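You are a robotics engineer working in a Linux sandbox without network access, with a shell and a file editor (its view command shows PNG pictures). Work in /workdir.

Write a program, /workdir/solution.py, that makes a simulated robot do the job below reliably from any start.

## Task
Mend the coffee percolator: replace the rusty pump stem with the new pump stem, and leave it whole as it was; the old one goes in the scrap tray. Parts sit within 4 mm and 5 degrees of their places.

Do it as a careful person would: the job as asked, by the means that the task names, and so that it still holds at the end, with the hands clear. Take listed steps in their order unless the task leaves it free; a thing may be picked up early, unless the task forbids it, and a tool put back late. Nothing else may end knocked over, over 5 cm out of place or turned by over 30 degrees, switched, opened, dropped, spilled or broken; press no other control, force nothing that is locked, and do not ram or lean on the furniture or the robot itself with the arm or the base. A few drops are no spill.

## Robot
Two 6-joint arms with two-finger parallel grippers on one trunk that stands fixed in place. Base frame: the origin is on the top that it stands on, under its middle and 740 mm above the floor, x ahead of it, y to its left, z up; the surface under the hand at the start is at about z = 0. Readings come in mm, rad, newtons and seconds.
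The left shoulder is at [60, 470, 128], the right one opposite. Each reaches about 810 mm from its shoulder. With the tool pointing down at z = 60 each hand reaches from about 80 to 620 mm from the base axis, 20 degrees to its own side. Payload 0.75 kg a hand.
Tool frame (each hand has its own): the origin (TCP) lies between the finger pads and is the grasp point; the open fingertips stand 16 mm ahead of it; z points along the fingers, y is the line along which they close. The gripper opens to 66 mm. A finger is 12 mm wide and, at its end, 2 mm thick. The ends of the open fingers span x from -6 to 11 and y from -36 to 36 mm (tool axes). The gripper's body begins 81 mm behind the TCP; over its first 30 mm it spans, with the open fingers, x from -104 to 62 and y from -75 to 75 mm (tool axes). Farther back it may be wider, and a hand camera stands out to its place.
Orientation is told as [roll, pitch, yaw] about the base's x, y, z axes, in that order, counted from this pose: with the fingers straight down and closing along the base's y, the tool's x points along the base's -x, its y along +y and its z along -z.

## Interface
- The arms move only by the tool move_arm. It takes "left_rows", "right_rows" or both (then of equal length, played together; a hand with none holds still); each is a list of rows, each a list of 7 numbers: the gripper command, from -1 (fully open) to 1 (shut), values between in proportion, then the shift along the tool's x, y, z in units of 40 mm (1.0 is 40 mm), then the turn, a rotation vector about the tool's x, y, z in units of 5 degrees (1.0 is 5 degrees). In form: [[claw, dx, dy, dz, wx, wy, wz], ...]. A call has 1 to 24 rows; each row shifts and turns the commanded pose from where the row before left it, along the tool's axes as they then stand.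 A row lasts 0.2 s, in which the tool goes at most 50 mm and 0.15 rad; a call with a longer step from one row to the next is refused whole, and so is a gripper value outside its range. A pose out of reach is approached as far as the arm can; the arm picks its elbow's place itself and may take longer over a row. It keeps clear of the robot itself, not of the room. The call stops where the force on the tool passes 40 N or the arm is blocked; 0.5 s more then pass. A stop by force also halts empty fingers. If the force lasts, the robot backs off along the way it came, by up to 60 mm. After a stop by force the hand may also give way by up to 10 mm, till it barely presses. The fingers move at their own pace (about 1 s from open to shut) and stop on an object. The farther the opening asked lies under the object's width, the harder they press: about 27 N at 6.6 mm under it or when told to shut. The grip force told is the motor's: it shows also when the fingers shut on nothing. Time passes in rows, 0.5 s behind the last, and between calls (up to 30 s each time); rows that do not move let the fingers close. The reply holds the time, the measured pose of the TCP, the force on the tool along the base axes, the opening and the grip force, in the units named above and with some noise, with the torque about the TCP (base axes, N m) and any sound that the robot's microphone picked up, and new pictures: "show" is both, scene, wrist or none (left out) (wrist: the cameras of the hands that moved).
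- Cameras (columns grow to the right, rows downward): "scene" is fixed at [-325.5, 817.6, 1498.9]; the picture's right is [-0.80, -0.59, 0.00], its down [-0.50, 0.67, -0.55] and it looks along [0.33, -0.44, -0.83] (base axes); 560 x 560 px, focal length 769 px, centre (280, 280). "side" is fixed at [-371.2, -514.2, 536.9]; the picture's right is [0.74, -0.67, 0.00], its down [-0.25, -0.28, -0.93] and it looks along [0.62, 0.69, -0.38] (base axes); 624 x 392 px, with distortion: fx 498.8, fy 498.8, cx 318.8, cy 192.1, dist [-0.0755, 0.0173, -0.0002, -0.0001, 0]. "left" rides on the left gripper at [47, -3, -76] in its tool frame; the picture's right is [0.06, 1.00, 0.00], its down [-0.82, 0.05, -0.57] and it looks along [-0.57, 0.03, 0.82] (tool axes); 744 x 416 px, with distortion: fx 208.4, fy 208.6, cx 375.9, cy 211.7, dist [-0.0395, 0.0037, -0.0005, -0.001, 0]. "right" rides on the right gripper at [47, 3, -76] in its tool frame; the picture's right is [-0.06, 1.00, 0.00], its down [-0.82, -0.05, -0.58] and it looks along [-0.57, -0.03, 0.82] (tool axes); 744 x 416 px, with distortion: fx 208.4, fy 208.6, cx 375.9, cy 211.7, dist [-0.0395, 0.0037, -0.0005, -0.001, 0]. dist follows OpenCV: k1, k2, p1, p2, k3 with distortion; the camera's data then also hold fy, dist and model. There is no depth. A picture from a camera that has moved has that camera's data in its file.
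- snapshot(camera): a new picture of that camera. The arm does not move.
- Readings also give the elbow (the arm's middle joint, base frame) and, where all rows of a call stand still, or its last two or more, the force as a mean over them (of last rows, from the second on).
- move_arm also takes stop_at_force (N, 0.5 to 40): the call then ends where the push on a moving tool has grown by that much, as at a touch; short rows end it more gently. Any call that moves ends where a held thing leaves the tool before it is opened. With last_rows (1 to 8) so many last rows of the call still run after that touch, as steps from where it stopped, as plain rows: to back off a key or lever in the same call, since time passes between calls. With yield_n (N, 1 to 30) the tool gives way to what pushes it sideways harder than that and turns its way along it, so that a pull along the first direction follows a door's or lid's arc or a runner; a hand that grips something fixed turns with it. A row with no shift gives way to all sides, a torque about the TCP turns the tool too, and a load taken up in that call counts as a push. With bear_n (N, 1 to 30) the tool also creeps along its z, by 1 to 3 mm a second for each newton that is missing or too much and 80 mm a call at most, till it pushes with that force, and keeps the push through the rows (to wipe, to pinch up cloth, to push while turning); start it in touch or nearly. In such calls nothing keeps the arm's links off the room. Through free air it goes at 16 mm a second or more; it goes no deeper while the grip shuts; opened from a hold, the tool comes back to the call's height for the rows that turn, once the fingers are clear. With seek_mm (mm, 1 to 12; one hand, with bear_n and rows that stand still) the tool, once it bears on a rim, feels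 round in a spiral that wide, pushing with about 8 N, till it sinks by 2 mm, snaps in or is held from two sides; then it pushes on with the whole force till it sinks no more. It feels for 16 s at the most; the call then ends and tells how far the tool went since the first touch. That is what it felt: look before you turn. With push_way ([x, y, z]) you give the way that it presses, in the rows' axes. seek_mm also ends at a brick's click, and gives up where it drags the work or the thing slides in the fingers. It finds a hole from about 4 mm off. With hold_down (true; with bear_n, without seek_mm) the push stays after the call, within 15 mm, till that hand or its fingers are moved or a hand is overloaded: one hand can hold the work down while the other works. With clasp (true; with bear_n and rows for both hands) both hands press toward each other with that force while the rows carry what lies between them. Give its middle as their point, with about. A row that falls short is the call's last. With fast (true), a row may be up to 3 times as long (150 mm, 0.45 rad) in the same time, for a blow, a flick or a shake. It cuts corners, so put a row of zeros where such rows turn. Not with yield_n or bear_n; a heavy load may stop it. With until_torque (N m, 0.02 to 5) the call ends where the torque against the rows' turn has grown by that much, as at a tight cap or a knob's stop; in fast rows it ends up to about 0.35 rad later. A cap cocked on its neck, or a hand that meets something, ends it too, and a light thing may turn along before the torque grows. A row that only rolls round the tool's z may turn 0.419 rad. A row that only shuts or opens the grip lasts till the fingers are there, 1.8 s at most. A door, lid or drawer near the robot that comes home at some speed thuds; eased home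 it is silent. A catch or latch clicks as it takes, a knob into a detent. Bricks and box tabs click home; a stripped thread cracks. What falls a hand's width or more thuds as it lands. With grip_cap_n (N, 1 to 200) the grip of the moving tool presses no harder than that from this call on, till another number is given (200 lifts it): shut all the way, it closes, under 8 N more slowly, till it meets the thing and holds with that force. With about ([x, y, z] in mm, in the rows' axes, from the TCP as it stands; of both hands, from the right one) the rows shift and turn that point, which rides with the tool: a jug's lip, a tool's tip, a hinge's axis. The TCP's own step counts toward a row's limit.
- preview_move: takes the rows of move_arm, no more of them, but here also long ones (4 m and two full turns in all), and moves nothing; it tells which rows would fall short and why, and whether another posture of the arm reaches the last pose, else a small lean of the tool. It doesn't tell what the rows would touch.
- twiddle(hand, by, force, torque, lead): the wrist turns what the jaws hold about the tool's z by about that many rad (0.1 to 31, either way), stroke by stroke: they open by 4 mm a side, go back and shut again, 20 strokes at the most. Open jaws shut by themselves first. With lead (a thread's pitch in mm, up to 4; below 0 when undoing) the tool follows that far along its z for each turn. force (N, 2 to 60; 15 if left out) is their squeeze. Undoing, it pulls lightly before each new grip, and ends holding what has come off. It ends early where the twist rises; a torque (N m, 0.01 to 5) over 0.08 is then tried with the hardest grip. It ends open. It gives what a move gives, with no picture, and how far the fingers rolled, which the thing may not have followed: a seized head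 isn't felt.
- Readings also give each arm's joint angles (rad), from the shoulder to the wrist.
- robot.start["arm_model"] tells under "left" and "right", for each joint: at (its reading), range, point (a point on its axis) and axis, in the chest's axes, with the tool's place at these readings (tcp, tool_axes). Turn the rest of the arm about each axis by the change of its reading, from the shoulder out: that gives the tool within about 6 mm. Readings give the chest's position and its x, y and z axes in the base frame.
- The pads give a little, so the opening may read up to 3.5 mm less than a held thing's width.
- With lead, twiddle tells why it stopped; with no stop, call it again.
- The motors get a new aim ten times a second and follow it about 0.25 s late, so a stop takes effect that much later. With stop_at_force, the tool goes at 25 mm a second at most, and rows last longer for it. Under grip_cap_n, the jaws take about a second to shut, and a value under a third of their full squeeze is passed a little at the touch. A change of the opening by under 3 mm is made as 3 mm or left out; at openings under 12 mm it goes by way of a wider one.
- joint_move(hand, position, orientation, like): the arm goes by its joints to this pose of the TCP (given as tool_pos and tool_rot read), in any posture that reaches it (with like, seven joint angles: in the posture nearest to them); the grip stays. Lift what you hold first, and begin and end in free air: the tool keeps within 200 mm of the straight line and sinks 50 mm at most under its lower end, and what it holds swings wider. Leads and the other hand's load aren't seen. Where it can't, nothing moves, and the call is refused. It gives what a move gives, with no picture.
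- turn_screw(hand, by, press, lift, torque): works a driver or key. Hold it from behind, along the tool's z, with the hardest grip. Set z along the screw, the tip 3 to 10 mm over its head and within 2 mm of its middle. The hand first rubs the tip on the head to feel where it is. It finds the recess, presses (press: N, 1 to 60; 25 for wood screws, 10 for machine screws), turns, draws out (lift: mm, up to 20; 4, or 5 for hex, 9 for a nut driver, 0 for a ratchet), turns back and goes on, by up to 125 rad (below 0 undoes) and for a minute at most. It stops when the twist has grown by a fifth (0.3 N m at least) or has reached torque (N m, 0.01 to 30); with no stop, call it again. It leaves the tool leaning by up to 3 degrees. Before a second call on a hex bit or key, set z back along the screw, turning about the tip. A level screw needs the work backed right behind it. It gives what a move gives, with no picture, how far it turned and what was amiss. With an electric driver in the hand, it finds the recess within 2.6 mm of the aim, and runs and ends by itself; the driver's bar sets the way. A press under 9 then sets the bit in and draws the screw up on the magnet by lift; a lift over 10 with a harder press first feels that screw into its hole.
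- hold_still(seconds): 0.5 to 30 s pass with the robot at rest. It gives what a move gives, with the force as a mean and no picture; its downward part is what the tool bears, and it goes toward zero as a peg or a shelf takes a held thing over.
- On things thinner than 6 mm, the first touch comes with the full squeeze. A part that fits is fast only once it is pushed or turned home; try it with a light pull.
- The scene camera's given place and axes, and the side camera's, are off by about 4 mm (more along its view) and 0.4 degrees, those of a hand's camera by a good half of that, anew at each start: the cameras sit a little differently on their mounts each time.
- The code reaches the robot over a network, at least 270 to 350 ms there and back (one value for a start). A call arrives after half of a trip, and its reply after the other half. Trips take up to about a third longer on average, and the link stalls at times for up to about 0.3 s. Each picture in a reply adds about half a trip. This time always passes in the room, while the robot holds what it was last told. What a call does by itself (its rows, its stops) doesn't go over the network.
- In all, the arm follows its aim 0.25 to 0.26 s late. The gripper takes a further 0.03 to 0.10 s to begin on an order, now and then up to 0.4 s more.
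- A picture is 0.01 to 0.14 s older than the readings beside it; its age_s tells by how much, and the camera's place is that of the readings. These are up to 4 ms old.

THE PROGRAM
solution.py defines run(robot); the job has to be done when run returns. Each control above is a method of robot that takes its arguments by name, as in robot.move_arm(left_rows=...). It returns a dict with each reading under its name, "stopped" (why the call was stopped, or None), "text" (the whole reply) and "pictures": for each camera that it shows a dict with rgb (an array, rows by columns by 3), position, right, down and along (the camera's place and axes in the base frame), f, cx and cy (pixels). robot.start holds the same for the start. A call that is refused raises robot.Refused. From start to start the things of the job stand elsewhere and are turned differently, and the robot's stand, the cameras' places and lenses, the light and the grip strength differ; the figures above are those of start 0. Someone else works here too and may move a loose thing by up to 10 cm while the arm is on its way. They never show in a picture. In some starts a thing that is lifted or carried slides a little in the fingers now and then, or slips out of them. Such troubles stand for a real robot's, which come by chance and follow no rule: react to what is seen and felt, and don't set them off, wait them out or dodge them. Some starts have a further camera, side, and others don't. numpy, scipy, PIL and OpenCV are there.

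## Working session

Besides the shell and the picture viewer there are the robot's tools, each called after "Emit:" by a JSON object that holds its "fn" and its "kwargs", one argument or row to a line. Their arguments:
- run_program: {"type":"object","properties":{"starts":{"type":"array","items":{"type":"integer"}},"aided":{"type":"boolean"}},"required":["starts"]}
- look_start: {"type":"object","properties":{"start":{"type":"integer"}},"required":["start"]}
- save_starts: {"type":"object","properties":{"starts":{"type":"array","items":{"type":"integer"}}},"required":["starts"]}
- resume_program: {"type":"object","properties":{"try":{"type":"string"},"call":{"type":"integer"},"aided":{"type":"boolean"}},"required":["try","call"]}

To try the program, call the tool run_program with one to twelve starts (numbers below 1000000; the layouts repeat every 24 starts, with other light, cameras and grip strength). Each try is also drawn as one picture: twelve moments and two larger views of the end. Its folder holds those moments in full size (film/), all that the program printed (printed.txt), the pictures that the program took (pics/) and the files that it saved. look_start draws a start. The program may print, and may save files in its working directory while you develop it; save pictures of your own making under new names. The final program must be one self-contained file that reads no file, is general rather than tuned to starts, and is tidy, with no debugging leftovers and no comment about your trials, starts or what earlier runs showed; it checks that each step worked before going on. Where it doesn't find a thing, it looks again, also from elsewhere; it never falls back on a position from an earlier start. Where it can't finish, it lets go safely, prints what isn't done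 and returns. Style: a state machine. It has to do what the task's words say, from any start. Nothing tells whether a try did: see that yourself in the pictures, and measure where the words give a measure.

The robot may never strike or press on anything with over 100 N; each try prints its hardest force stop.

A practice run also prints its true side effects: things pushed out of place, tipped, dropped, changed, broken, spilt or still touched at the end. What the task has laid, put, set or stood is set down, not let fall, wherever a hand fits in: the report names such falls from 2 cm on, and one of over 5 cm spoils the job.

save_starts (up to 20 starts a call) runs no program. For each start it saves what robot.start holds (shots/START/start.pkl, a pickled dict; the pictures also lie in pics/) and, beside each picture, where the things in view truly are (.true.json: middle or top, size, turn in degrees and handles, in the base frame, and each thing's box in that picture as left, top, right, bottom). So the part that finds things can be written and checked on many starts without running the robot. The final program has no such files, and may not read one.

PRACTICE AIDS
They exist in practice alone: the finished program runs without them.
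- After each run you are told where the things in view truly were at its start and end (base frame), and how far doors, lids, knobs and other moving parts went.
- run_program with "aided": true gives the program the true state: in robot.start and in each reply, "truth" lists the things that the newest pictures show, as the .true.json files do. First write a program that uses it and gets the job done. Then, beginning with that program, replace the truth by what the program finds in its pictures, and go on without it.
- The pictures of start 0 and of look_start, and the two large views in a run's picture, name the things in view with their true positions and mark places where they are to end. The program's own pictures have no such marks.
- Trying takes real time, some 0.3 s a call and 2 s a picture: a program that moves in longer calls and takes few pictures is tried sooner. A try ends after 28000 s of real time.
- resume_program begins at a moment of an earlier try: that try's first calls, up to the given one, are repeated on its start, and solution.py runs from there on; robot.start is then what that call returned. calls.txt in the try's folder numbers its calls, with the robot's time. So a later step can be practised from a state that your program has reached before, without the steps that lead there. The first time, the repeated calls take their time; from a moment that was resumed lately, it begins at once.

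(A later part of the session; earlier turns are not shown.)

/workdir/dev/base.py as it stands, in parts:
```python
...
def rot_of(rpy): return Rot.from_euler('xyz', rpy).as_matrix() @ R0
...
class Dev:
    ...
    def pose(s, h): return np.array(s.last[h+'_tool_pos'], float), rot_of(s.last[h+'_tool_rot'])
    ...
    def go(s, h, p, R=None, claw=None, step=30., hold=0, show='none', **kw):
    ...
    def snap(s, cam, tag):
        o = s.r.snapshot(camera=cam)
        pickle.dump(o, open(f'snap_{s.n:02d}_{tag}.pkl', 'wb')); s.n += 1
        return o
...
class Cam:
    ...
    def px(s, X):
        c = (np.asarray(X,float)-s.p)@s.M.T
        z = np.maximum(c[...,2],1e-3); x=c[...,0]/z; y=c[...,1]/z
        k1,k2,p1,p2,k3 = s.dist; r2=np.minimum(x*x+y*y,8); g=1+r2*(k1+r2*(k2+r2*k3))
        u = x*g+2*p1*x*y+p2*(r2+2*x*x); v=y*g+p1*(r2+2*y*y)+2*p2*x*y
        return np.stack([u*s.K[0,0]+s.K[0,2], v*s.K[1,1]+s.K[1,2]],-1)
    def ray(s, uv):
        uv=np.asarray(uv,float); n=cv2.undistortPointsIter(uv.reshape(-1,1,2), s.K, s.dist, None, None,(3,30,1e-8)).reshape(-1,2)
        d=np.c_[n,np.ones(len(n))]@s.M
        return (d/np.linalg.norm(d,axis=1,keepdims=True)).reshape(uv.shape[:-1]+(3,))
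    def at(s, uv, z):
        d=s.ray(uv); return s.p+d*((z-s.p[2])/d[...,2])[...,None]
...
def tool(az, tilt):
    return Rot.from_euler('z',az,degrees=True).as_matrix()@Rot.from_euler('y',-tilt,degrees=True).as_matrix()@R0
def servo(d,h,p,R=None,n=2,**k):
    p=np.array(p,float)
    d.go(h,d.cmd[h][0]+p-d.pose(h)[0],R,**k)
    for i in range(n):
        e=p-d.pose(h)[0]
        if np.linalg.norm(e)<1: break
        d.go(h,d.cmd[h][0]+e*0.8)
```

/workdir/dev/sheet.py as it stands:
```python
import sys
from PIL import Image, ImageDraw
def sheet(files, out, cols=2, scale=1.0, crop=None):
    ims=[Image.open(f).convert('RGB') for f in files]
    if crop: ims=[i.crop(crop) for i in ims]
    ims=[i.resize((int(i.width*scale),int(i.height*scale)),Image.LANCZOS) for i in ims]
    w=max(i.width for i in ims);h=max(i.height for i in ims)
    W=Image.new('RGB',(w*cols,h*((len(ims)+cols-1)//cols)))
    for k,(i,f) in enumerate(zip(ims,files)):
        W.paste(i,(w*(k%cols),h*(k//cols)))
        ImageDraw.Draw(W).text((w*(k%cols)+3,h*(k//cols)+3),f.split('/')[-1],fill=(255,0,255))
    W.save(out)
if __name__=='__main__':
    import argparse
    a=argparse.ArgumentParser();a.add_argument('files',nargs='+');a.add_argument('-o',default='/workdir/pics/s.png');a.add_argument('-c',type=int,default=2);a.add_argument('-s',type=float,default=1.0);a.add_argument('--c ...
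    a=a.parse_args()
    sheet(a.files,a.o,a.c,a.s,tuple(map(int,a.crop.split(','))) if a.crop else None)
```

View /workdir/pics/s.png

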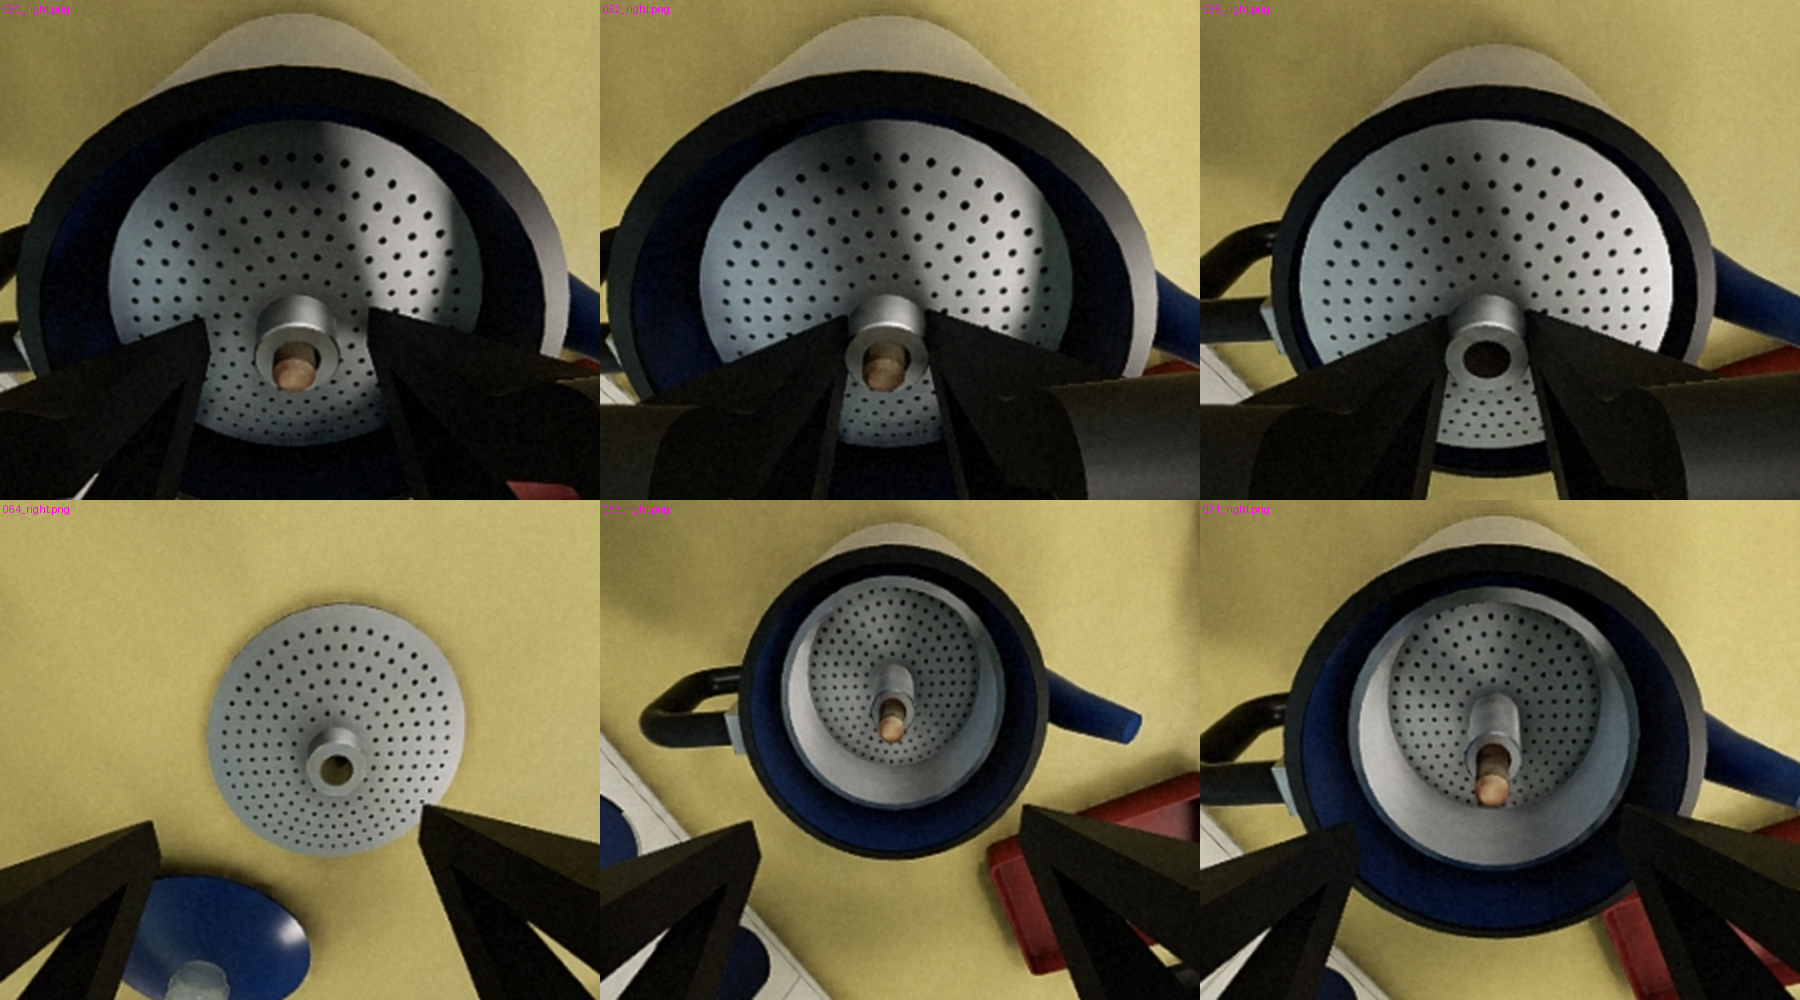

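```bash
cd /workdir && tail -2 runs/006_start0/calls.txt; cat > dev/e5.py <<'EOF'
def run(robot):
    d = Dev(robot)
    h='right'
    R=tool(np.degrees(np.arctan2(459,158)),10)
    d.cmd[h]=(np.array([215.5,-5.2,150.]),R); d.claw[h]=-0.2
    o=d.snap(h,'a'); c=Cam(o['pictures'][h])
    g=c.at(np.array([230+292/2,10+289/2]),122.5); print(g)
    servo(d,h,[g[0],g[1],125],n=1)
    servo(d,h,[g[0],g[1],102],n=1)
    d.snap(h,'a')
    d.go(h,d.cmd[h][0],claw=1,hold=2)
    d.snap(h,'held')
    P=d.pose(h)[0]
    d.go(h,d.cmd[h][0]+[0,0,50],step=8)
    d.snap(h,'up')
    d.go(h,d.cmd[h][0]+[0,0,40],step=8)
    d.snap(h,'up')
    d.go(h,d.cmd[h][0]+[0,0,30])
    d.go(h,[240,-330,220])
    d.go(h,[240,-330,P[2]-60+15])
    d.go(h,[240,-330,P[2]-60-6],step=4,hold=2)
    d.go(h,d.cmd[h][0],claw=-0.2,hold=1)
    d.go(h,[240,-330,90]); o=d.snap(h,'bas')
    d.go(h,[240,-330,200])
    d.go(h,[g[0],g[1],200])
    o=d.snap(h,'in'); print(o['truth'])
    d.go(h,[g[0],g[1],150]); d.snap(h,'in')
    servo(d,h,[g[0],g[1],112],n=1)
    d.go(h,d.cmd[h][0],claw=1,hold=2)
    d.snap(h,'held')
    d.go(h,d.cmd[h][0]+[0,0,60],step=8)
    d.snap(h,'up')
    d.go(h,d.cmd[h][0]+[0,0,90],step=15)
    o=d.snap(h,'up'); print(o['truth']); d.snap('side','up')
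    d.go(h,d.cmd[h][0]+[40,-20,0],step=15)
    o=d.snap(h,'up'); print(o['truth'])
EOF
cat dev/base.py dev/e5.py > solution.py
```

```text
58 71.1 s snapshot
59 72.7 s move_arm
```

Emit:
{"fn": "resume_program", "kwargs": {
  "try": "006_start0",
  "call": 59,
  "aided": true
}}

```text
start 0: the program ran to its end; ended at 116 s after 34 calls; force stops 0; side effects: perc stem old is still touched; picture: runs/007_start0/film.png
truly, at the start (base frame, mm): percolator pot middle [225.0, -14.0, 63.0], turned -22.0 degrees; pump stem middle [336.0, -171.0, 59.0], turned 172.0 degrees; percolator lid middle [218.0, -11.0, 143.0], turned -22.0 degrees; perc scrap top [129.0, 211.0, 4.0], turned -89.0 degrees; leaflet middle [515.0, 109.0, 133.0], turned -93.0 degrees; scrap tray middle [129.0, 211.0, 15.0], turned -89.0 degrees
truly, at the end (base frame, mm): percolator pot middle [225.0, -14.0, 63.0], turned -22.0 degrees; pump stem middle [336.0, -171.0, 59.0], turned 172.0 degrees; coffee basket middle [244.0, -330.0, 20.0], turned -23.0 degrees; coffee spreader middle [96.0, -277.0, 8.0], turned -21.0 degrees; percolator lid middle [194.0, -205.0, 25.0], turned -22.0 degrees; rusty pump stem middle [260.0, -34.0, 209.0], turned -23.0 degrees; perc scrap top [129.0, 211.0, 4.0], turned -89.0 degrees; leaflet middle [515.0, 109.0, 133.0], turned -93.0 degrees; scrap tray middle [129.0, 211.0, 15.0], turned -89.0 degrees
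 258.3] err [ 0.3 -1.9 -1.7] rerr [-0.  -0.3 -0.1] F [-4.8, -13.3, -9.0] w 8.1 27.0 None
[{'name': 'percolator pot', 'centre': [225.0, -14.0, 63.0], 'size': [199.0, 116.0, 125.0], 'yaw': -22.0, 'tilt': 0, 'foot_top_z': [0.0, 125.0]}, {'name': 'pump stem', 'centre': [336.0, -171.0, 59.0], 'size': [50.0, 50.0, 118.0], 'yaw': 172.0, 'tilt': 0, 'foot_top_z': [0.0, 118.0]}, {'name': 'coffee spreader', 'centre': [96.0, -277.0, 8.0], 'size': [90.0, 90.0, 15.0], 'yaw': -21.0, 'tilt': 0, 'foot_top_z': [0.0, 15.0]}, {'name': 'percolator lid', 'centre': [194.0, -205.0, 25.0], 'size': [109.0, 109.0, 49.0], 'yaw': -22.0, 'tilt': 0, 'foot_top_z': [0.0, 49.0]}, {'name': 'rusty pump stem', 'centre': [219.0, -16.0, 211.0], 'size': [50.0, 50.0, 118.0], 'yaw': -23.0, 'tilt': 2, 'foot_top_z': [151.0, 271.0]}, {'name': 'perc scrap', 'top': [129.0, 211.0, 4.0], 'size': [144.0, 154.0], 'yaw': -89.0}, {'name': 'scrap tray', 'centre': [129.0, 211.0, 15.0], 'size': [150.0, 160.0, 30.0], 'yaw': -89.0, 'tilt': 0, 'foot_top_z': [0.0, 30.0]}, {'name': 'leaflet', 'centre': [515.0, 109.0, 133.0], 'size': [420.0, 193.0, 265.0], 'yaw': -93.0, 'tilt': 0, 'foot_top_z': [0.0, 265.0]}]
right t 115.5 cmd [255.4 -28.2 258.3] err [ 1.5  1.  -2.7] rerr [-0.2 -0.3 -0.1] F [2.7, 6.5, 4.6] w 8.1 26.8 None
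[{'name': 'percolator pot', 'centre': [225.0, -14.0, 63.0], 'size': [199.0, 116.0, 125.0], 'yaw': -22.0, 'tilt': 0, 'foot_top_z': [0.0, 125.0]}, {'name': 'pump stem', 'centre': [336.0, -171.0, 59.0], 'size': [50.0, 50.0, 118.0], 'yaw': 172.0, 'tilt': 0, 'foot_top_z': [0.0, 118.0]}, {'name': 'coffee basket', 'centre': [244.0, -330.0, 20.0], 'size': [88.0, 88.0, 40.0], 'yaw': -23.0, 'tilt': 0, 'foot_top_z': [0.0, 40.0]}, {'name': 'coffee spreader', 'centre': [96.0, -277.0, 8.0], 'size': [90.0, 90.0, 15.0], 'yaw': -21.0, 'tilt': 0, 'foot_top_z': [0.0, 15.0]}, {'name': 'percolator lid', 'centre': [194.0, -205.0, 25.0], 'size': [109.0, 109.0, 49.0], 'yaw': -22.0, 'tilt': 0, 'foot_top_z': [0.0, 49.0]}, {'name': 'rusty pump stem', 'centre': [260.0, -34.0, 209.0], 'size': [50.0, 50.0, 118.0], 'yaw': -23.0, 'tilt': 1, 'foot_top_z': [149.0, 269.0]}, {'name': 'perc scrap', 'top': [129.0, 211.0, 4.0], 'size': [144.0, 154.0], 'yaw': -89.0}, {'name': 'leaflet', 'centre': [515.0, 109.0, 133.0], 'size': [420.0, 193.0, 265.0], 'yaw': -93.0, 'tilt': 0, 'foot_top_z': [0.0, 265.0]}, {'name': 'scrap tray', 'centre': [129.0, 211.0, 15.0], 'size': [150.0, 160.0, 30.0], 'yaw': -89.0, 'tilt': 0, 'foot_top_z': [0.0, 30.0]}]
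```

```bash
cd /workdir; R=$(ls -d runs/* | tail -1); echo $R; grep -v "^\[{" $R/printed.txt | cut -c1-200 | sed 's/right t //';  grep -o "{'name': 'rusty[^}]*}" $R/printed.txt; python3 dev/sheet.py $(ls $R/pics/*right.png | grep -v 000_ | tail -11 | sed '1d;7d') -c 3 --crop 230,10,530,260 -s 1.8
```

```text
runs/007_start0
[215.27121629  -7.68563012 122.5       ]
74.2 cmd [214.7  -7.2 120.6] err [0.7 0.6 6. ] rerr [ 0.1 -0.7  0.1] F [-0.6, 0.9, 3.9] w 40.0 0.1 None
75.2 cmd [214.6  -8.1 119.3] err [0.7 0.9 4.9] rerr [ 0.1 -0.7  0.1] F [0.5, 2.7, 5.3] w 40.0 0.1 None
76.3 cmd [214.5  -8.5  97.1] err [0.6 1.1 6. ] rerr [ 0.1 -0.7  0.1] F [-0.7, 1.9, 4.4] w 40.0 0.1 None
77.3 cmd [214.7  -8.8  96.2] err [0.7 1.8 5.5] rerr [ 0.1 -0.7  0.1] F [0.3, 1.6, 5.7] w 40.0 0.0 None
79.5 cmd [214.7  -8.8  96.2] err [0.8 2.1 5.2] rerr [ 0.3 -0.5  0.1] F [0.3, 1.8, 6.6] w 16.6 27.0 None
82.2 cmd [214.7  -8.8 146.2] err [  0.1  -0.8 -14. ] rerr [-1.5 -0.   0. ] F [1.0, 1.2, -7.9] w 16.6 26.9 None
84.5 cmd [214.7  -8.8 186.2] err [  0.5  -0.5 -13.4] rerr [-1.5 -0.   0. ] F [0.6, 2.6, -6.7] w 16.6 26.6 None
86.0 cmd [214.7  -8.8 216.2] err [  1.1   0.3 -13.4] rerr [-1.4 -0.1  0. ] F [0.8, 0.1, -5.9] w 16.6 26.9 None
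89.2 cmd [ 240. -330.  220.] err [ 2.3  1.5 -1.4] rerr [ 0.4 -0.4  0. ] F [6.0, 4.0, 2.8] w 16.6 27.7 None
91.3 cmd [ 240.  -330.    56.4] err [2.3 2.2 2.8] rerr [ 0.6 -0.5  0.2] F [0.5, 1.1, 4.8] w 16.6 27.0 None
93.7 cmd [ 240.  -330.    35.4] err [3.  3.2 4.4] rerr [ 0.9 -0.7  0.1] F [-2.5, -0.9, 16.4] w 16.6 27.2 None
96.2 cmd [ 240.  -330.    35.4] err [3.  3.2 4.6] rerr [ 0.8 -0.7  0.1] F [-1.3, -1.6, -1.9] w 39.6 0.0 None
97.5 cmd [ 240. -330.   90.] err [-2.6 -0.7 -5.3] rerr [0.2 0.5 0.4] F [0.3, 0.6, -7.7] w 39.6 0.1 None
99.6 cmd [ 240. -330.  200.] err [-1.7 -0.4 -6.4] rerr [0.1 0.5 0.1] F [0.4, 0.8, -5.8] w 39.6 0.0 None
102.6 cmd [215.3  -7.7 200. ] err [-0.6 -1.5 -0.6] rerr [-0.  -0.2  0.1] F [-5.1, -13.0, -5.9] w 39.6 0.1 None
104.3 cmd [215.3  -7.7 150. ] err [-0.2  0.5  3.7] rerr [ 0.3 -0.4  0.2] F [0.1, 1.1, 4.5] w 39.6 0.0 None
106.0 cmd [215.4  -8.2 108.3] err [-0.6  1.   3.7] rerr [ 0.3 -0.4  0.2] F [-0.1, 1.9, 4.9] w 39.6 0.0 None
107.8 cmd [215.4  -8.2 108.3] err [-0.1  0.6  2.2] rerr [ 0.4 -0.2  0.2] F [0.5, -0.4, 4.7] w 8.1 26.8 None
110.6 cmd [215.4  -8.2 168.3] err [  0.5  -0.2 -13.8] rerr [-1.3  0.2  0.1] F [1.3, 1.6, -6.6] w 8.1 26.9 None
113.1 cmd [215.4  -8.2 258.3] err [ 0.3 -1.9 -1.7] rerr [-0.  -0.3 -0.1] F [-4.8, -13.3, -9.0] w 8.1 27.0 None
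115.5 cmd [255.4 -28.2 258.3] err [ 1.5  1.  -2.7] rerr [-0.2 -0.3 -0.1] F [2.7, 6.5, 4.6] w 8.1 26.8 None
{'name': 'rusty pump stem', 'centre': [219.0, -14.0, 64.0], 'size': [50.0, 50.0, 118.0], 'yaw': -23.0, 'tilt': 2, 'foot_top_z': [4.0, 124.0]}
{'name': 'rusty pump stem', 'centre': [219.0, -16.0, 211.0], 'size': [50.0, 50.0, 118.0], 'yaw': -23.0, 'tilt': 2, 'foot_top_z': [151.0, 271.0]}
{'name': 'rusty pump stem', 'centre': [260.0, -34.0, 209.0], 'size': [50.0, 50.0, 118.0], 'yaw': -23.0, 'tilt': 1, 'foot_top_z': [149.0, 269.0]}
```

View /workdir/pics/s.png

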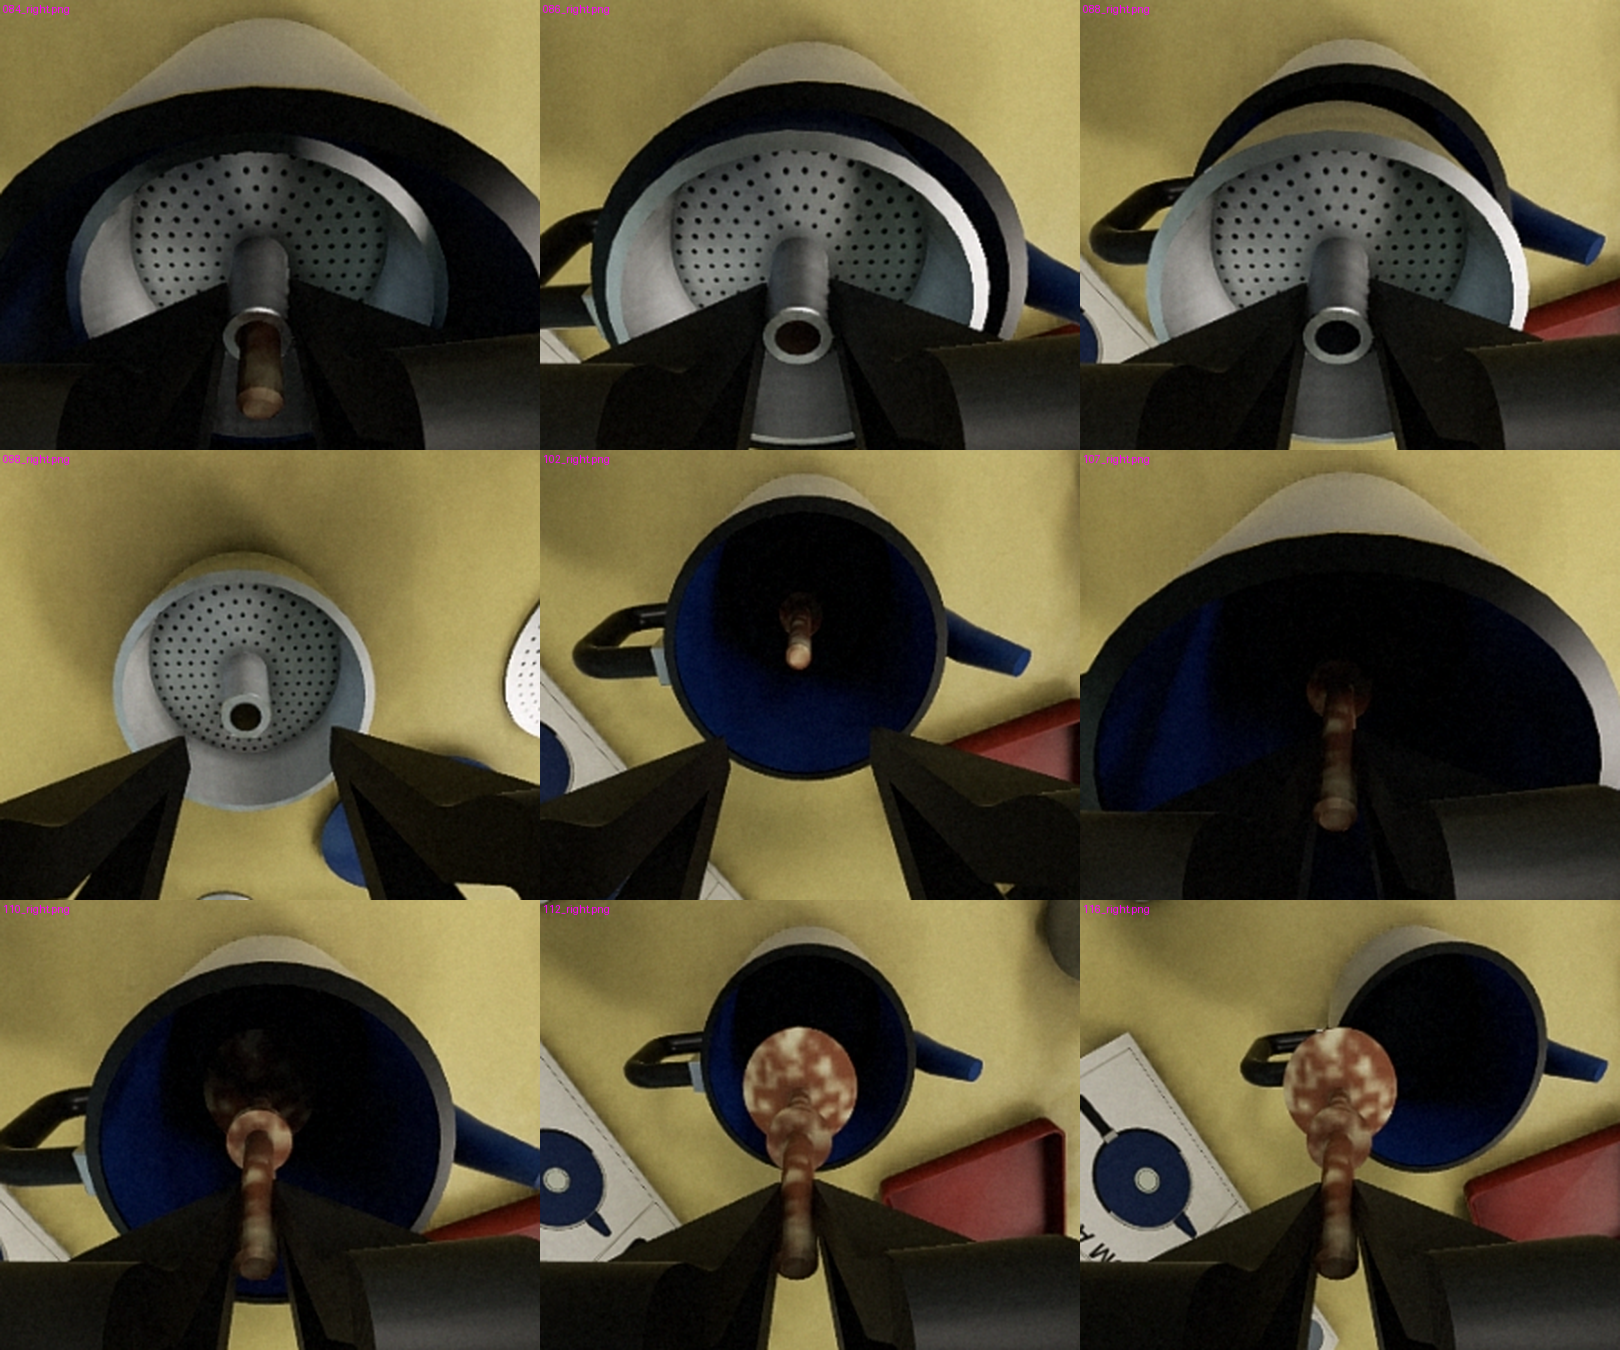

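```bash
cd /workdir && cat > dev/an.py <<'EOF'
import json, glob, sys
sys.path.insert(0,'/workdir/dev')
from base import *
from PIL import Image
def load(f):
    j=json.load(open(f.replace('.png','.json'))); j['rgb']=np.array(Image.open(f).convert('RGB')); return Cam(j)
def dots(c, centre, R=41):
    g=c.rgb.astype(np.float32).mean(2)
    lg=np.log(g+8)
    r=ndi.gaussian_laplace(lg,1.0)
    mx=(r==ndi.maximum_filter(r,3))&(r>0.08)
    v,u=np.nonzero(mx); ok=(u>1)&(v>1)&(u<742)&(v<414); u=u[ok];v=v[ok]
    du=0.5*(r[v,u-1]-r[v,u+1])/(r[v,u-1]-2*r[v,u]+r[v,u+1]); dv=0.5*(r[v-1,u]-r[v+1,u])/(r[v-1,u]-2*r[v,u]+r[v+1,u])
    uv=np.c_[u+du,v+dv]; P=c.at(uv,centre[2])
    d=np.hypot(*(P[:,:2]-centre[:2]).T); ok=(d<R)&(d>13)
    return uv[ok],P[ok]
EOF
cat > dev/a1.py <<'EOF'
from an import *
c=load('/workdir/runs/005_start0/pics/040_right.png')
cen=np.array([215.5,-5.2,102.])
uv,P=dots(c,cen)
d=c.ray(uv)
def loc(x):
    R=Rot.from_rotvec([x[3],x[4],0]).as_matrix(); n=R[:,2]
    t=((x[:3]-c.p)@n)/(d@n); return ((c.p+d*t[:,None])-x[:3])@R
best=None
for dx in np.arange(-3,3,0.5):
  for dy in np.arange(-3,3,0.5):
    r=np.hypot(*loc(np.r_[cen+[dx,dy,0],0,0])[:,:2].T)
    s=max(abs(np.exp(2j*np.pi*r/p).sum()) for p in np.arange(4,5.6,0.05))
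    if best is None or s>best[0]: best=(s,dx,dy)
print(best,len(uv))
x=np.r_[cen+[best[1],best[2],0],0,0]
r=np.hypot(*loc(x)[:,:2].T); print(np.histogram(r,np.arange(12,42,1))[0])
r0,p=15,4.8
for p in np.arange(4,5.6,0.05):
    z=np.exp(2j*np.pi*r/p).sum()
    if abs(z)>=best[0]-1e-6: pp=p; r0=np.angle(z)/2/np.pi*p
k=np.round((r-r0)/pp)
def res(y):
    return np.hypot(*loc(np.r_[y[:2],102,y[2:4]])[:,:2].T)-(y[4]+y[5]*k)
s=least_squares(res,np.r_[x[:2],0,0,r0,pp],loss='cauchy',f_scale=0.2); y=s.x
print(y[:2],np.degrees(y[2:4]),y[4:],np.median(abs(s.fun)))
L=loc(np.r_[y[:2],102,y[2:4]])
for kk in np.unique(k):
    m=(k==kk)&(abs(s.fun)<0.4); a=np.sort(np.degrees(np.arctan2(L[m,1],L[m,0])))
    if m.sum()>3:
        n=round(360/np.median(np.diff(a))); 
        ns=np.arange(10,70); sc=[np.exp(1j*np.radians(a)*q).mean() for q in ns]; i=np.argmax(np.abs(sc))
        print(kk,m.sum(),np.hypot(*L[m,:2].T).mean().round(2),ns[i],abs(sc[i]).round(3),(np.degrees(np.angle(sc[i]))/ns[i]+22)%(360/ns[i])*ns[i]/360)
EOF
cd dev && python3 a1.py
```

```text
(np.float64(166.2252094504462), np.float64(0.5), np.float64(2.5)) 182
[ 3  1  3 11  0  0  0  5 19  0  0  0 21  9  0  0  0 28  8  0  0  0 32 10
  0  0  0 32  0]
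[216.10771511  -2.69464153] [ 1.59730069 -0.12550463] [0.57260587 4.84440075] 0.03166131734666777
3.0 11 15.11 18 0.999 0.0721120981770735
4.0 24 19.96 24 0.998 0.09756939326079626
5.0 30 24.79 30 0.997 0.12221056916629476
6.0 36 29.64 36 0.997 0.14573029479101435
7.0 42 34.48 42 0.998 0.17054213586901473
8.0 32 39.33 48 0.998 0.19413880492345043
```

```bash
cd /workdir/dev && cat >> an.py <<'EOF'
RINGS=0.5726+4.8444*np.arange(3,9)
def dotpose(c, cen, rings=RINGS, R=41):
    uv,P=dots(c,cen,R); d=c.ray(uv)
    def loc(x):
        Rm=Rot.from_rotvec([x[3],x[4],0]).as_matrix(); n=Rm[:,2]
        t=((x[:3]-c.p)@n)/(d@n); return ((c.p+d*t[:,None])-x[:3])@Rm
    def res(x):
        r=np.hypot(*loc(x)[:,:2].T); e=r[:,None]-rings
        return e[np.arange(len(r)),abs(e).argmin(1)]
    C=[np.r_[cen+[dx,dy,dz],0,0] for dx in np.arange(-5,5,1.) for dy in np.arange(-5,5,1.) for dz in (-6,-3,0,3,6)]
    C.sort(key=lambda x:np.minimum(res(x)**2,1).sum())
    S=[least_squares(res,x,loss='cauchy',f_scale=0.3) for x in C[:5]]
    s=min(S,key=lambda s:s.cost); s=least_squares(res,s.x,loss='cauchy',f_scale=0.1)
    return s.x, np.median(abs(s.fun)), len(uv)
def hough(c,x,rs,hs,th=np.linspace(0,2*np.pi,180,endpoint=False)):
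    Rm=Rot.from_rotvec([x[3],x[4],0]).as_matrix()
    im=np.sqrt(c.rgb.astype(np.float32)+2)
    H=np.zeros((len(hs),len(rs)))
    for i,h in enumerate(hs):
        P=np.stack([rs[:,None]*np.cos(th),rs[:,None]*np.sin(th),np.full((len(rs),len(th)),h)],-1)@Rm.T+x[:3]
        uv=c.px(P).astype(np.float32)
        s=cv2.remap(im,uv[...,0].copy(),uv[...,1].copy(),cv2.INTER_CUBIC)
        H[i]=np.sqrt(np.linalg.norm(np.gradient(s,rs,axis=0),axis=2)).mean(1)
    return H
def peaks(H,rs,hs,n=8,w=9):
    m=(H==ndi.maximum_filter(H,w)); i,j=np.nonzero(m); o=np.argsort(-H[i,j])[:n]
    return [(round(float(rs[j[k]]),2),round(float(hs[i[k]]),2),round(float(H[i[k],j[k]]),2)) for k in o]
EOF
cat > a2.py <<'EOF'
from an import *
for f in ['005_start0/pics/034','005_start0/pics/037','005_start0/pics/040']+[g[14:-10] for g in sorted(glob.glob('/workdir/runs/006_start0/pics/04*_right.png'))]+['006_start0/pics/050']:
    c=load(f'/workdir/runs/{f}_right.png')
    x,e,n=dotpose(c,np.array([216,-3,102.]))
    print(f,c.p,x[:3].round(2),np.degrees(x[3:]).round(2),round(e,3),n)
    rs=np.arange(42,62,0.1); hs=np.arange(-6,32,0.25)
    print('   outer',peaks(hough(c,x,rs,hs),rs,hs+102,4,15))
    rs=np.arange(3,12,0.1); hs=np.arange(-2,24,0.25)
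    print('   inner',peaks(hough(c,x,rs,hs),rs,hs+102,4,11))
EOF
python3 a2.py
```

```text
005_start0/pics/034 [195.4 -65.3 306.3] [216.47  -0.51 101.53] [ 1.4  -0.07] 0.047 182
   outer [(54.1, 123.75, 3.22), (45.6, 102.5, 3.05), (50.6, 129.75, 1.95), (48.1, 133.75, 1.93)]
   inner [(5.7, 115.25, 2.57), (4.9, 118.25, 2.45), (4.3, 116.0, 2.26), (3.2, 120.25, 1.97)]
005_start0/pics/037 [196.1 -63.  254.6] [216.38  -1.97 101.63] [ 1.59 -0.15] 0.041 198
   outer [(54.1, 123.75, 3.36), (45.5, 102.0, 3.35), (48.1, 131.5, 1.92), (50.2, 124.0, 1.91)]
   inner [(5.7, 114.25, 2.73), (4.9, 119.0, 2.59), (3.0, 120.75, 1.83), (3.5, 122.5, 1.8)]
005_start0/pics/040 [195.6 -63.6 228.2] [216.11  -2.69 101.98] [ 1.66 -0.15] 0.033 200
   outer [(45.5, 101.75, 3.37), (54.1, 124.0, 3.26), (50.2, 124.0, 2.05), (48.5, 129.25, 1.9)]
   inner [(4.9, 119.25, 2.77), (5.6, 114.0, 2.54), (9.4, 113.5, 1.9), (3.5, 121.75, 1.8)]
006_start0/pics/041 [195.8 -63.9 228.2] [216.35  -2.99 102.  ] [ 1.64 -0.16] 0.035 198
   outer [(45.5, 101.75, 3.3), (54.1, 124.0, 3.26), (50.2, 124.0, 2.03), (48.5, 129.25, 1.88)]
   inner [(4.9, 119.0, 2.69), (5.6, 114.0, 2.48), (9.4, 113.5, 1.81), (3.4, 122.0, 1.77)]
006_start0/pics/042 [195.8 -63.9 228.2] [216.35  -2.98 102.07] [ 1.67 -0.17] 0.033 198
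   outer [(45.5, 102.0, 3.31), (54.1, 124.0, 3.23), (50.2, 124.0, 2.05), (48.5, 129.25, 1.92)]
   inner [(4.8, 119.25, 2.77), (5.7, 114.5, 2.54), (9.4, 113.5, 1.89), (3.5, 121.75, 1.83)]
006_start0/pics/046 [193.9 -60.6 201.1] [216.22  -3.64 102.3 ] [ 1.7  -0.11] 0.052 229
   outer [(54.1, 124.0, 3.33), (45.4, 101.75, 3.08), (50.2, 123.75, 2.25), (48.7, 127.75, 1.99)]
   inner [(4.8, 119.25, 2.98), (5.6, 113.75, 2.35), (9.4, 113.5, 2.34), (3.3, 121.25, 2.13)]
006_start0/pics/050 [192.9 -61.5 188.2] [215.72  -2.93 102.43] [ 1.17 -0.89] 0.092 270
   outer [(45.4, 101.75, 2.88), (55.4, 123.0, 2.08), (54.4, 123.25, 2.06), (49.5, 126.25, 1.91)]
   inner [(9.5, 113.5, 2.45), (5.5, 113.5, 2.43), (4.3, 118.75, 1.98), (5.3, 119.0, 1.9)]
```

```bash
cd /workdir/dev && cat >> an.py <<'EOF'
def fkJ(m,q):
    P=np.array(m['point'],float)+[0,0,128]; A=np.array(m['axis'],float); t=np.array(m['tcp'])+[0,0,128.]; R=np.array(m['tool_axes']).T
    idx=[0,1,3,4,5,6]
    for i in idx:
        a=A[i]/np.linalg.norm(A[i]); Q=Rot.from_rotvec(a*(q[i]-m['at'][i])).as_matrix(); o=P[i].copy()
        P[i+1:]=(P[i+1:]-o)@Q.T+o; A[i+1:]=A[i+1:]@Q.T; t=Q@(t-o)+o; R=Q@R
    J=np.array([np.r_[np.cross(A[i],t-P[i]),A[i]] for i in idx]).T
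    return t,R,J
EOF
cat > a3.py <<'EOF'
from an import *
np.set_printoptions(suppress=True,linewidth=200)
m=pickle.load(open('/workdir/shots/0/start.pkl','rb'))['arm_model']['right']
L=pickle.load(open('/workdir/runs/004_start0/log.pkl','rb'))
pq=None
for (p,R),o in L:
    q=np.array(o['right_joint angles']); t,Q,J=fkJ(m,q); rp=np.array(o['right_tool_pos']); rR=rot_of(o['right_tool_rot'])
    e=np.linalg.solve(J,np.r_[p-rp,Rot.from_matrix(R@rR.T).as_rotvec()])
    q6=q[[0,1,3,4,5,6]]
    tau=J.T@np.r_[np.array(o['right_wrist_force'])/1000,o['right_wrist_torque']]
    if pq is not None: print('dq',' '.join('%4d'%v for v in (q6-pq)*1000),' e',' '.join('%5.1f'%v for v in e*1000),' tau',' '.join('%5.2f'%v for v in tau),' fk',(t-rp).round(1))
    pq=q6
EOF
python3 a3.py
```

```text
dq    0    0    0    0   -2   -1  e   0.1 -10.7   2.5   4.0  -1.8  -5.5  tau -0.24 -0.37 -3.74 -0.15 -2.33 -0.00  fk [-0.5  0.4  0. ]
dq    0    0    0    0    0   -5  e  -4.9 -10.3   2.2   4.1  -1.9  -4.5  tau  0.15  0.20 -2.33  0.03 -1.79  0.00  fk [-0.6  0.3 -0.4]
dq   -6    0    0    0    0   -4  e  -5.2 -10.4   2.0   4.1  -1.6  -4.8  tau  0.13  0.50 -2.17 -0.00 -1.84  0.04  fk [-0.1  0.1 -0.3]
dq   -4   -1    0    0    0   -5  e  -4.5  -9.9   1.1   4.2  -1.1  -4.1  tau  0.15  0.58 -1.67  0.04 -1.53  0.03  fk [-0.4  0.1  0.2]
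dq   -7    0    0    0    0   -5  e  -3.2  -9.0   0.9   4.3  -1.8  -2.8  tau  0.30 -0.23 -3.28  0.12 -2.07  0.03  fk [-0.1  0.2 -0.1]
dq   -4    0    0    0    0   -6  e  -3.0  -8.3   0.4   4.3  -1.9  -2.6  tau  0.15 -0.46 -3.37  0.03 -1.98  0.07  fk [-0.2  0.4 -0.2]
dq   -4    0    2    0    0   -3  e  -4.6  -7.4  -1.6   4.3  -0.9  -4.1  tau  0.25  0.22 -1.96  0.07 -1.37  0.02  fk [-0.1  0.1 -0.6]
dq    0   -2    0    0    0    0  e   0.5  -6.9  -1.9   4.4  -0.0   0.9  tau -0.12 -0.31 -3.49 -0.14 -2.22  0.02  fk [-0.1 -0.1  0.1]
dq    4    0    0    0    0    3  e   2.3  -8.0  -0.8   4.3  -0.1   2.7  tau -0.21  0.02 -2.79 -0.19 -1.90 -0.06  fk [-0.5 -0.2  0.2]
dq    4    0    0    0    0    6  e   1.1  -8.2   0.1   4.3  -0.8   1.6  tau -0.01  0.39 -1.54 -0.10 -1.24 -0.06  fk [-0.  -0.3  0. ]
dq    7    0    0    0   -2    5  e   0.3  -7.4  -0.2   4.2  -1.3   0.7  tau -0.66  0.44 -1.29 -0.39 -1.11 -0.03  fk [-0.2  0.5 -0.2]
dq    6    0    0    0    0    6  e  -1.8  -8.2   0.8   4.1  -1.6  -1.4  tau -0.01  0.42 -1.32 -0.04 -1.14 -0.05  fk [-0.2  0.3 -0.2]
dq    2    0    0    0    0    3  e   0.6  -8.8   1.3   4.1  -1.4   1.0  tau  0.09  0.38 -0.79  0.04 -0.77 -0.02  fk [-0.   0.1 -0.1]
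dq    0    0   -2    0    0    0  e   0.8  -1.3  -7.0   4.1   1.4   1.2  tau -0.07  1.23  2.34 -0.06  0.92  0.00  fk [0.  0.2 0. ]
dq    0    0   -2    0    0    0  e   0.5   6.6 -12.5   4.0   3.9   0.9  tau -0.68  1.12  3.04 -0.34  1.54  0.00  fk [ 0.1  0.1 -0.6]
dq    0    5  -14    0    4    0  e   0.9   7.3  -8.1   3.0   3.8   1.3  tau -0.03  0.87  3.97 -0.01  2.25 -0.01  fk [ 0.1 -0.4  0. ]
dq    2    8   -9    0    0    0  e   0.9   6.2  -7.6   3.0   4.5   1.3  tau -0.29  0.72  3.66 -0.15  2.11 -0.02  fk [-0.6  0.2 -0.6]
dq    0    5   -9    0    5    0  e   0.7   8.4  -9.0   3.0   3.6   1.1  tau -0.10  1.12  3.89 -0.06  2.18  0.01  fk [-0.5  0.1 -0.1]
dq    0    7   -9    0    0    2  e  -0.2   6.6  -7.7   3.0   4.1   0.2  tau  0.23  0.92  3.92  0.11  2.20 -0.03  fk [-0.1 -0.1  0.1]
dq    0    2   -2    0    2    0  e  -0.1   0.1   2.8   3.0   0.1   0.3  tau -0.08 -0.17  0.31 -0.06  0.28 -0.01  fk [-0.   0.4 -0.3]
dq    0    0    2    0    0    0  e  -0.9  -6.8   7.9   4.0  -1.0  -1.5  tau -0.15 -0.70 -2.80 -0.08 -1.59  0.02  fk [0.1 0.4 0.1]
dq    0   -2   12    0   -2    0  e  -0.8 -13.7   6.7   3.1  -2.1  -0.4  tau  0.16  0.17 -3.61  0.04 -2.58 -0.03  fk [0.1 0.1 0.4]
dq    0   -5    8    0    0    0  e  -1.2 -16.1   9.9   4.1  -5.8  -0.7  tau  0.12  0.07 -4.00  0.05 -2.82  0.01  fk [-0.1 -0.2 -0.3]
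dq    0   -7   11    0   -2    0  e  -1.0 -14.2   7.3   4.1  -5.0  -0.6  tau -0.31 -0.07 -4.21 -0.20 -2.86 -0.02  fk [-0.1  0.  -0.8]
dq    0   -8   12    0   -7    0  e  -1.3 -12.8   2.3   4.1  -1.4  -0.9  tau -0.04 -0.45 -4.25 -0.04 -2.66  0.02  fk [ 0.1  0.4 -0.2]
dq    0   -2    0    0    0    0  e  -1.2 -12.3  -4.8   4.1   5.1  -0.8  tau -0.16  1.07 -1.40 -0.09 -1.89  0.01  fk [-0.   0.3  0.5]
dq    0    0    0    0    4    0  e  -1.5 -11.6 -11.4   3.2   9.0  -1.1  tau -0.36  2.31  0.59 -0.20 -1.15  0.02  fk [ 0.2 -0.1  0.2]
dq    0    0  -12    0   12    0  e  -1.1 -10.2  -7.5   3.2   3.8  -0.7  tau -0.16  1.81  1.21 -0.10 -0.41 -0.06  fk [0.2 0.2 0.1]
dq    0    0   -8    0    6    0  e  -1.5 -10.3  -5.4   4.1   3.8  -1.0  tau  0.23  2.26  2.17  0.12  0.08  0.00  fk [-0.  -0.1 -0.1]
dq    0    0   -4    0    5    0  e  -1.5  -8.3  -9.1   4.1   5.4  -1.1  tau -0.11  2.13  1.75 -0.08 -0.21 -0.03  fk [ 0.1  0.2 -0.6]
dq    0   -1   -8    0    8    0  e  -1.6  -8.6  -6.7   4.1   3.4  -1.1  tau -0.01  2.01  1.72  0.01 -0.14  0.00  fk [ 0.  -0.2 -0.1]
dq    0    0    0    0    0    0  e  -1.7  -8.7   0.8   4.1  -3.0  -1.2  tau -0.01  0.07 -1.86 -0.00 -1.17 -0.03  fk [ 0.1 -0.1  0. ]
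dq    0    0    0    0   -6    0  e  -0.5  -8.3   6.3   3.1  -3.0  -1.0  tau -0.15 -0.45 -3.52 -0.09 -2.14 -0.01  fk [-0.1  0.2 -0.1]
dq    0    0    8    0   -5    0  e  -0.5  -8.8   4.6   3.1  -2.8  -1.1  tau  0.41 -0.60 -3.64  0.18 -2.10 -0.02  fk [-0.2 -0.2 -0.1]
dq    0    0    9    0   -8    0  e  -1.3  -9.0   3.2   3.1  -3.2  -1.9  tau -0.06 -0.22 -3.79 -0.04 -2.48  0.01  fk [ 0.2  0.1 -0.3]
dq    0   -2   10    0   -8    0  e  -0.5  -9.0   0.5   3.1  -0.5  -1.1  tau -0.05 -0.40 -3.93  0.01 -2.46  0.04  fk [-0.2 -0.   0.3]
dq    0    0    2    0   -3    0  e  -0.8  -8.5   7.0   3.1  -3.4  -0.4  tau -0.15 -0.24 -3.09 -0.09 -1.89  0.03  fk [-0.2 -0.4 -0.4]
dq  -95   -2    2    0   -2  -94  e  -6.0   2.6 -10.1   3.5   2.9  -7.6  tau -0.15  0.20 -0.41 -0.13 -0.37  0.00  fk [ 0.  -0.2  0.5]
dq   98    2   -2    0    0   94  e  -4.7  -8.9   6.1   4.1  -3.2  -1.3  tau -0.11 -0.47 -3.54 -0.09 -2.26 -0.02  fk [ 0.1 -0.   0. ]
dq   98    2   -2    0    0   98  e  -2.7  -4.0  -0.3   2.5  -0.9  -1.3  tau -0.21  0.46 -0.76  0.01 -0.69  0.01  fk [ 0.5  0.3 -0.2]
dq  -96   -2    4    0    0  -90  e  -7.9  -7.3   3.7   4.0  -1.4  -9.5  tau -0.05  0.02 -1.95  0.00 -1.39  0.01  fk [ 0.2 -0.2 -0.5]
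dq    0  127 -187    0   50   -4  e  -6.1  10.2 -10.4   4.0   3.2  -5.5  tau -0.26  1.29  4.03 -0.15  2.34  0.00  fk [ 0.4 -0.3 -0.4]
dq   -2 -118  177    0  -47   -3  e  -3.8 -16.3  11.0   3.0  -4.7  -4.4  tau  0.18 -0.37 -4.01  0.08 -2.56  0.02  fk [0.1 0.3 0. ]
dq    0 -140  173    0  -34    0  e  -5.9 -13.4  10.7   3.0  -4.3  -4.6  tau  0.14  0.06 -3.43  0.08 -2.17  0.01  fk [-0.  -0.5 -0.2]
dq    0  115 -151    0   24    0  e  -3.8   6.6  -7.3   3.0   3.7  -3.4  tau  0.22  0.89  3.67  0.13  1.97 -0.03  fk [-0.1 -0.1  0.1]
dq    0   16 -155    0  139    0  e  -3.4   8.5  -8.6   3.0   5.2  -2.6  tau -0.04  0.73  3.58 -0.04  2.15 -0.04  fk [-0.2  0.1 -0.5]
dq    0    0  137    0 -129    0  e  -2.9  -9.4  11.1   3.0  -7.7  -2.5  tau  0.24 -0.54 -3.34  0.11 -1.97 -0.03  fk [-0.3  0.2 -0.1]
dq    0    0  133    0 -136    0  e  -3.0  -3.5   4.4   3.0  -0.8  -2.1  tau  0.56 -0.86 -2.58  0.32 -1.12  0.03  fk [-0.3  0.2 -0.2]
dq   -2    0 -108    0  121    0  e  -2.7  -8.4 -14.4   3.1   8.8  -2.4  tau -0.22  2.06  1.71 -0.11 -0.11  0.01  fk [ 0.3 -0.  -0.4]
```

```bash
cd /workdir/dev && cat > a4.py <<'EOF'
from an import *
# silhouettes of the fingers: polygon vertices at three openings
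for f in ['006_start0/pics/064','007_start0/pics/098','007_start0/pics/112']:
    c=load(f'/workdir/runs/{f}_right.png')
    m=(c.rgb.max(2)<62)&(c.rgb[...,2]<=c.rgb[...,1]+6); m[:150]=0
    m=cv2.morphologyEx(m.astype(np.uint8),cv2.MORPH_OPEN,np.ones((2,2)))
    cs,_=cv2.findContours(m,cv2.RETR_EXTERNAL,cv2.CHAIN_APPROX_NONE)
    print(f)
    for k in sorted(cs,key=cv2.contourArea)[-2:]:
        print('  ',cv2.approxPolyDP(k,2.5,True)[:,0].tolist())
W=np.zeros((6*110,8*200,3),np.uint8)
for s in range(24):
    for j,h in enumerate(('left','right')):
        im=np.array(Image.open(f'/workdir/shots/{s}/pics/000_{h}.png').convert('RGB'))[130:240,275:475]
        k=2*s+j; W[k//8*110:k//8*110+110,k%8*200:k%8*200+200]=im
Image.fromarray(W).save('/workdir/pics/s.png')
EOF
python3 a4.py
```

```text
006_start0/pics/064
   [[378, 217], [366, 204], [350, 197], [312, 192], [307, 173], [303, 172], [164, 220], [105, 218], [83, 221], [63, 229], [45, 243], [34, 260], [32, 280], [41, 296], [0, 324], [0, 415], [214, 415], [230, 377], [249, 369], [261, 346], [306, 202], [323, 197], [342, 199]]
   [[442, 165], [441, 184], [494, 323], [423, 331], [422, 337], [458, 331], [494, 329], [494, 323], [504, 347], [501, 354], [497, 339], [490, 339], [489, 343], [470, 348], [429, 349], [436, 358], [454, 350], [489, 354], [459, 359], [463, 366], [473, 366], [474, 372], [443, 374], [446, 382], [449, 382], [449, 377], [454, 382], [462, 376], [476, 375], [482, 392], [495, 394], [500, 414], [471, 415], [743, 415], [742, 222], [729, 214], [721, 215], [701, 200], [679, 192], [646, 191], [583, 198], [485, 172]]
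007_start0/pics/098
   [[333, 170], [215, 214], [217, 217], [151, 216], [123, 225], [105, 242], [96, 261], [95, 278], [103, 295], [10, 376], [26, 382], [12, 385], [0, 393], [0, 415], [264, 415], [276, 376], [290, 369], [302, 331], [318, 331], [324, 322], [318, 320], [305, 325], [304, 320], [336, 188]]
   [[415, 164], [414, 185], [419, 203], [408, 225], [418, 207], [422, 208], [444, 284], [427, 298], [437, 338], [439, 304], [436, 299], [439, 295], [436, 292], [444, 288], [463, 353], [469, 365], [482, 373], [482, 379], [477, 381], [485, 383], [484, 389], [488, 393], [484, 395], [486, 399], [489, 396], [495, 413], [471, 415], [743, 415], [743, 342], [736, 342], [706, 318], [724, 312], [743, 314], [743, 305], [737, 297], [743, 298], [743, 216], [726, 208], [665, 268], [671, 276], [669, 281], [665, 277], [651, 275], [657, 259], [655, 237], [643, 216], [625, 201], [604, 194], [536, 200], [483, 181]]
007_start0/pics/112
   [[743, 151], [731, 159], [728, 170], [717, 173], [719, 177], [711, 180], [713, 186], [705, 193], [706, 198], [700, 200], [698, 206], [694, 204], [693, 211], [660, 240], [656, 248], [650, 252], [644, 249], [704, 306], [714, 295], [720, 298], [727, 294], [737, 297], [733, 300], [736, 301], [743, 294]]
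   [[743, 398], [651, 403], [623, 373], [628, 369], [558, 281], [564, 246], [611, 234], [601, 224], [602, 219], [594, 215], [553, 224], [537, 205], [521, 197], [520, 151], [509, 151], [511, 190], [506, 198], [469, 202], [470, 199], [425, 180], [382, 166], [379, 171], [381, 202], [376, 209], [369, 208], [367, 196], [371, 175], [361, 168], [291, 201], [284, 199], [269, 212], [213, 211], [194, 225], [181, 244], [176, 274], [183, 295], [156, 328], [153, 324], [145, 342], [116, 377], [125, 386], [115, 389], [97, 412], [0, 410], [0, 415], [327, 415], [332, 376], [338, 373], [343, 359], [363, 217], [370, 221], [382, 218], [385, 198], [404, 303], [378, 308], [375, 329], [390, 331], [395, 326], [384, 326], [379, 315], [406, 311], [407, 322], [397, 325], [405, 325], [410, 331], [415, 364], [423, 377], [426, 396], [420, 415], [743, 415]]
```

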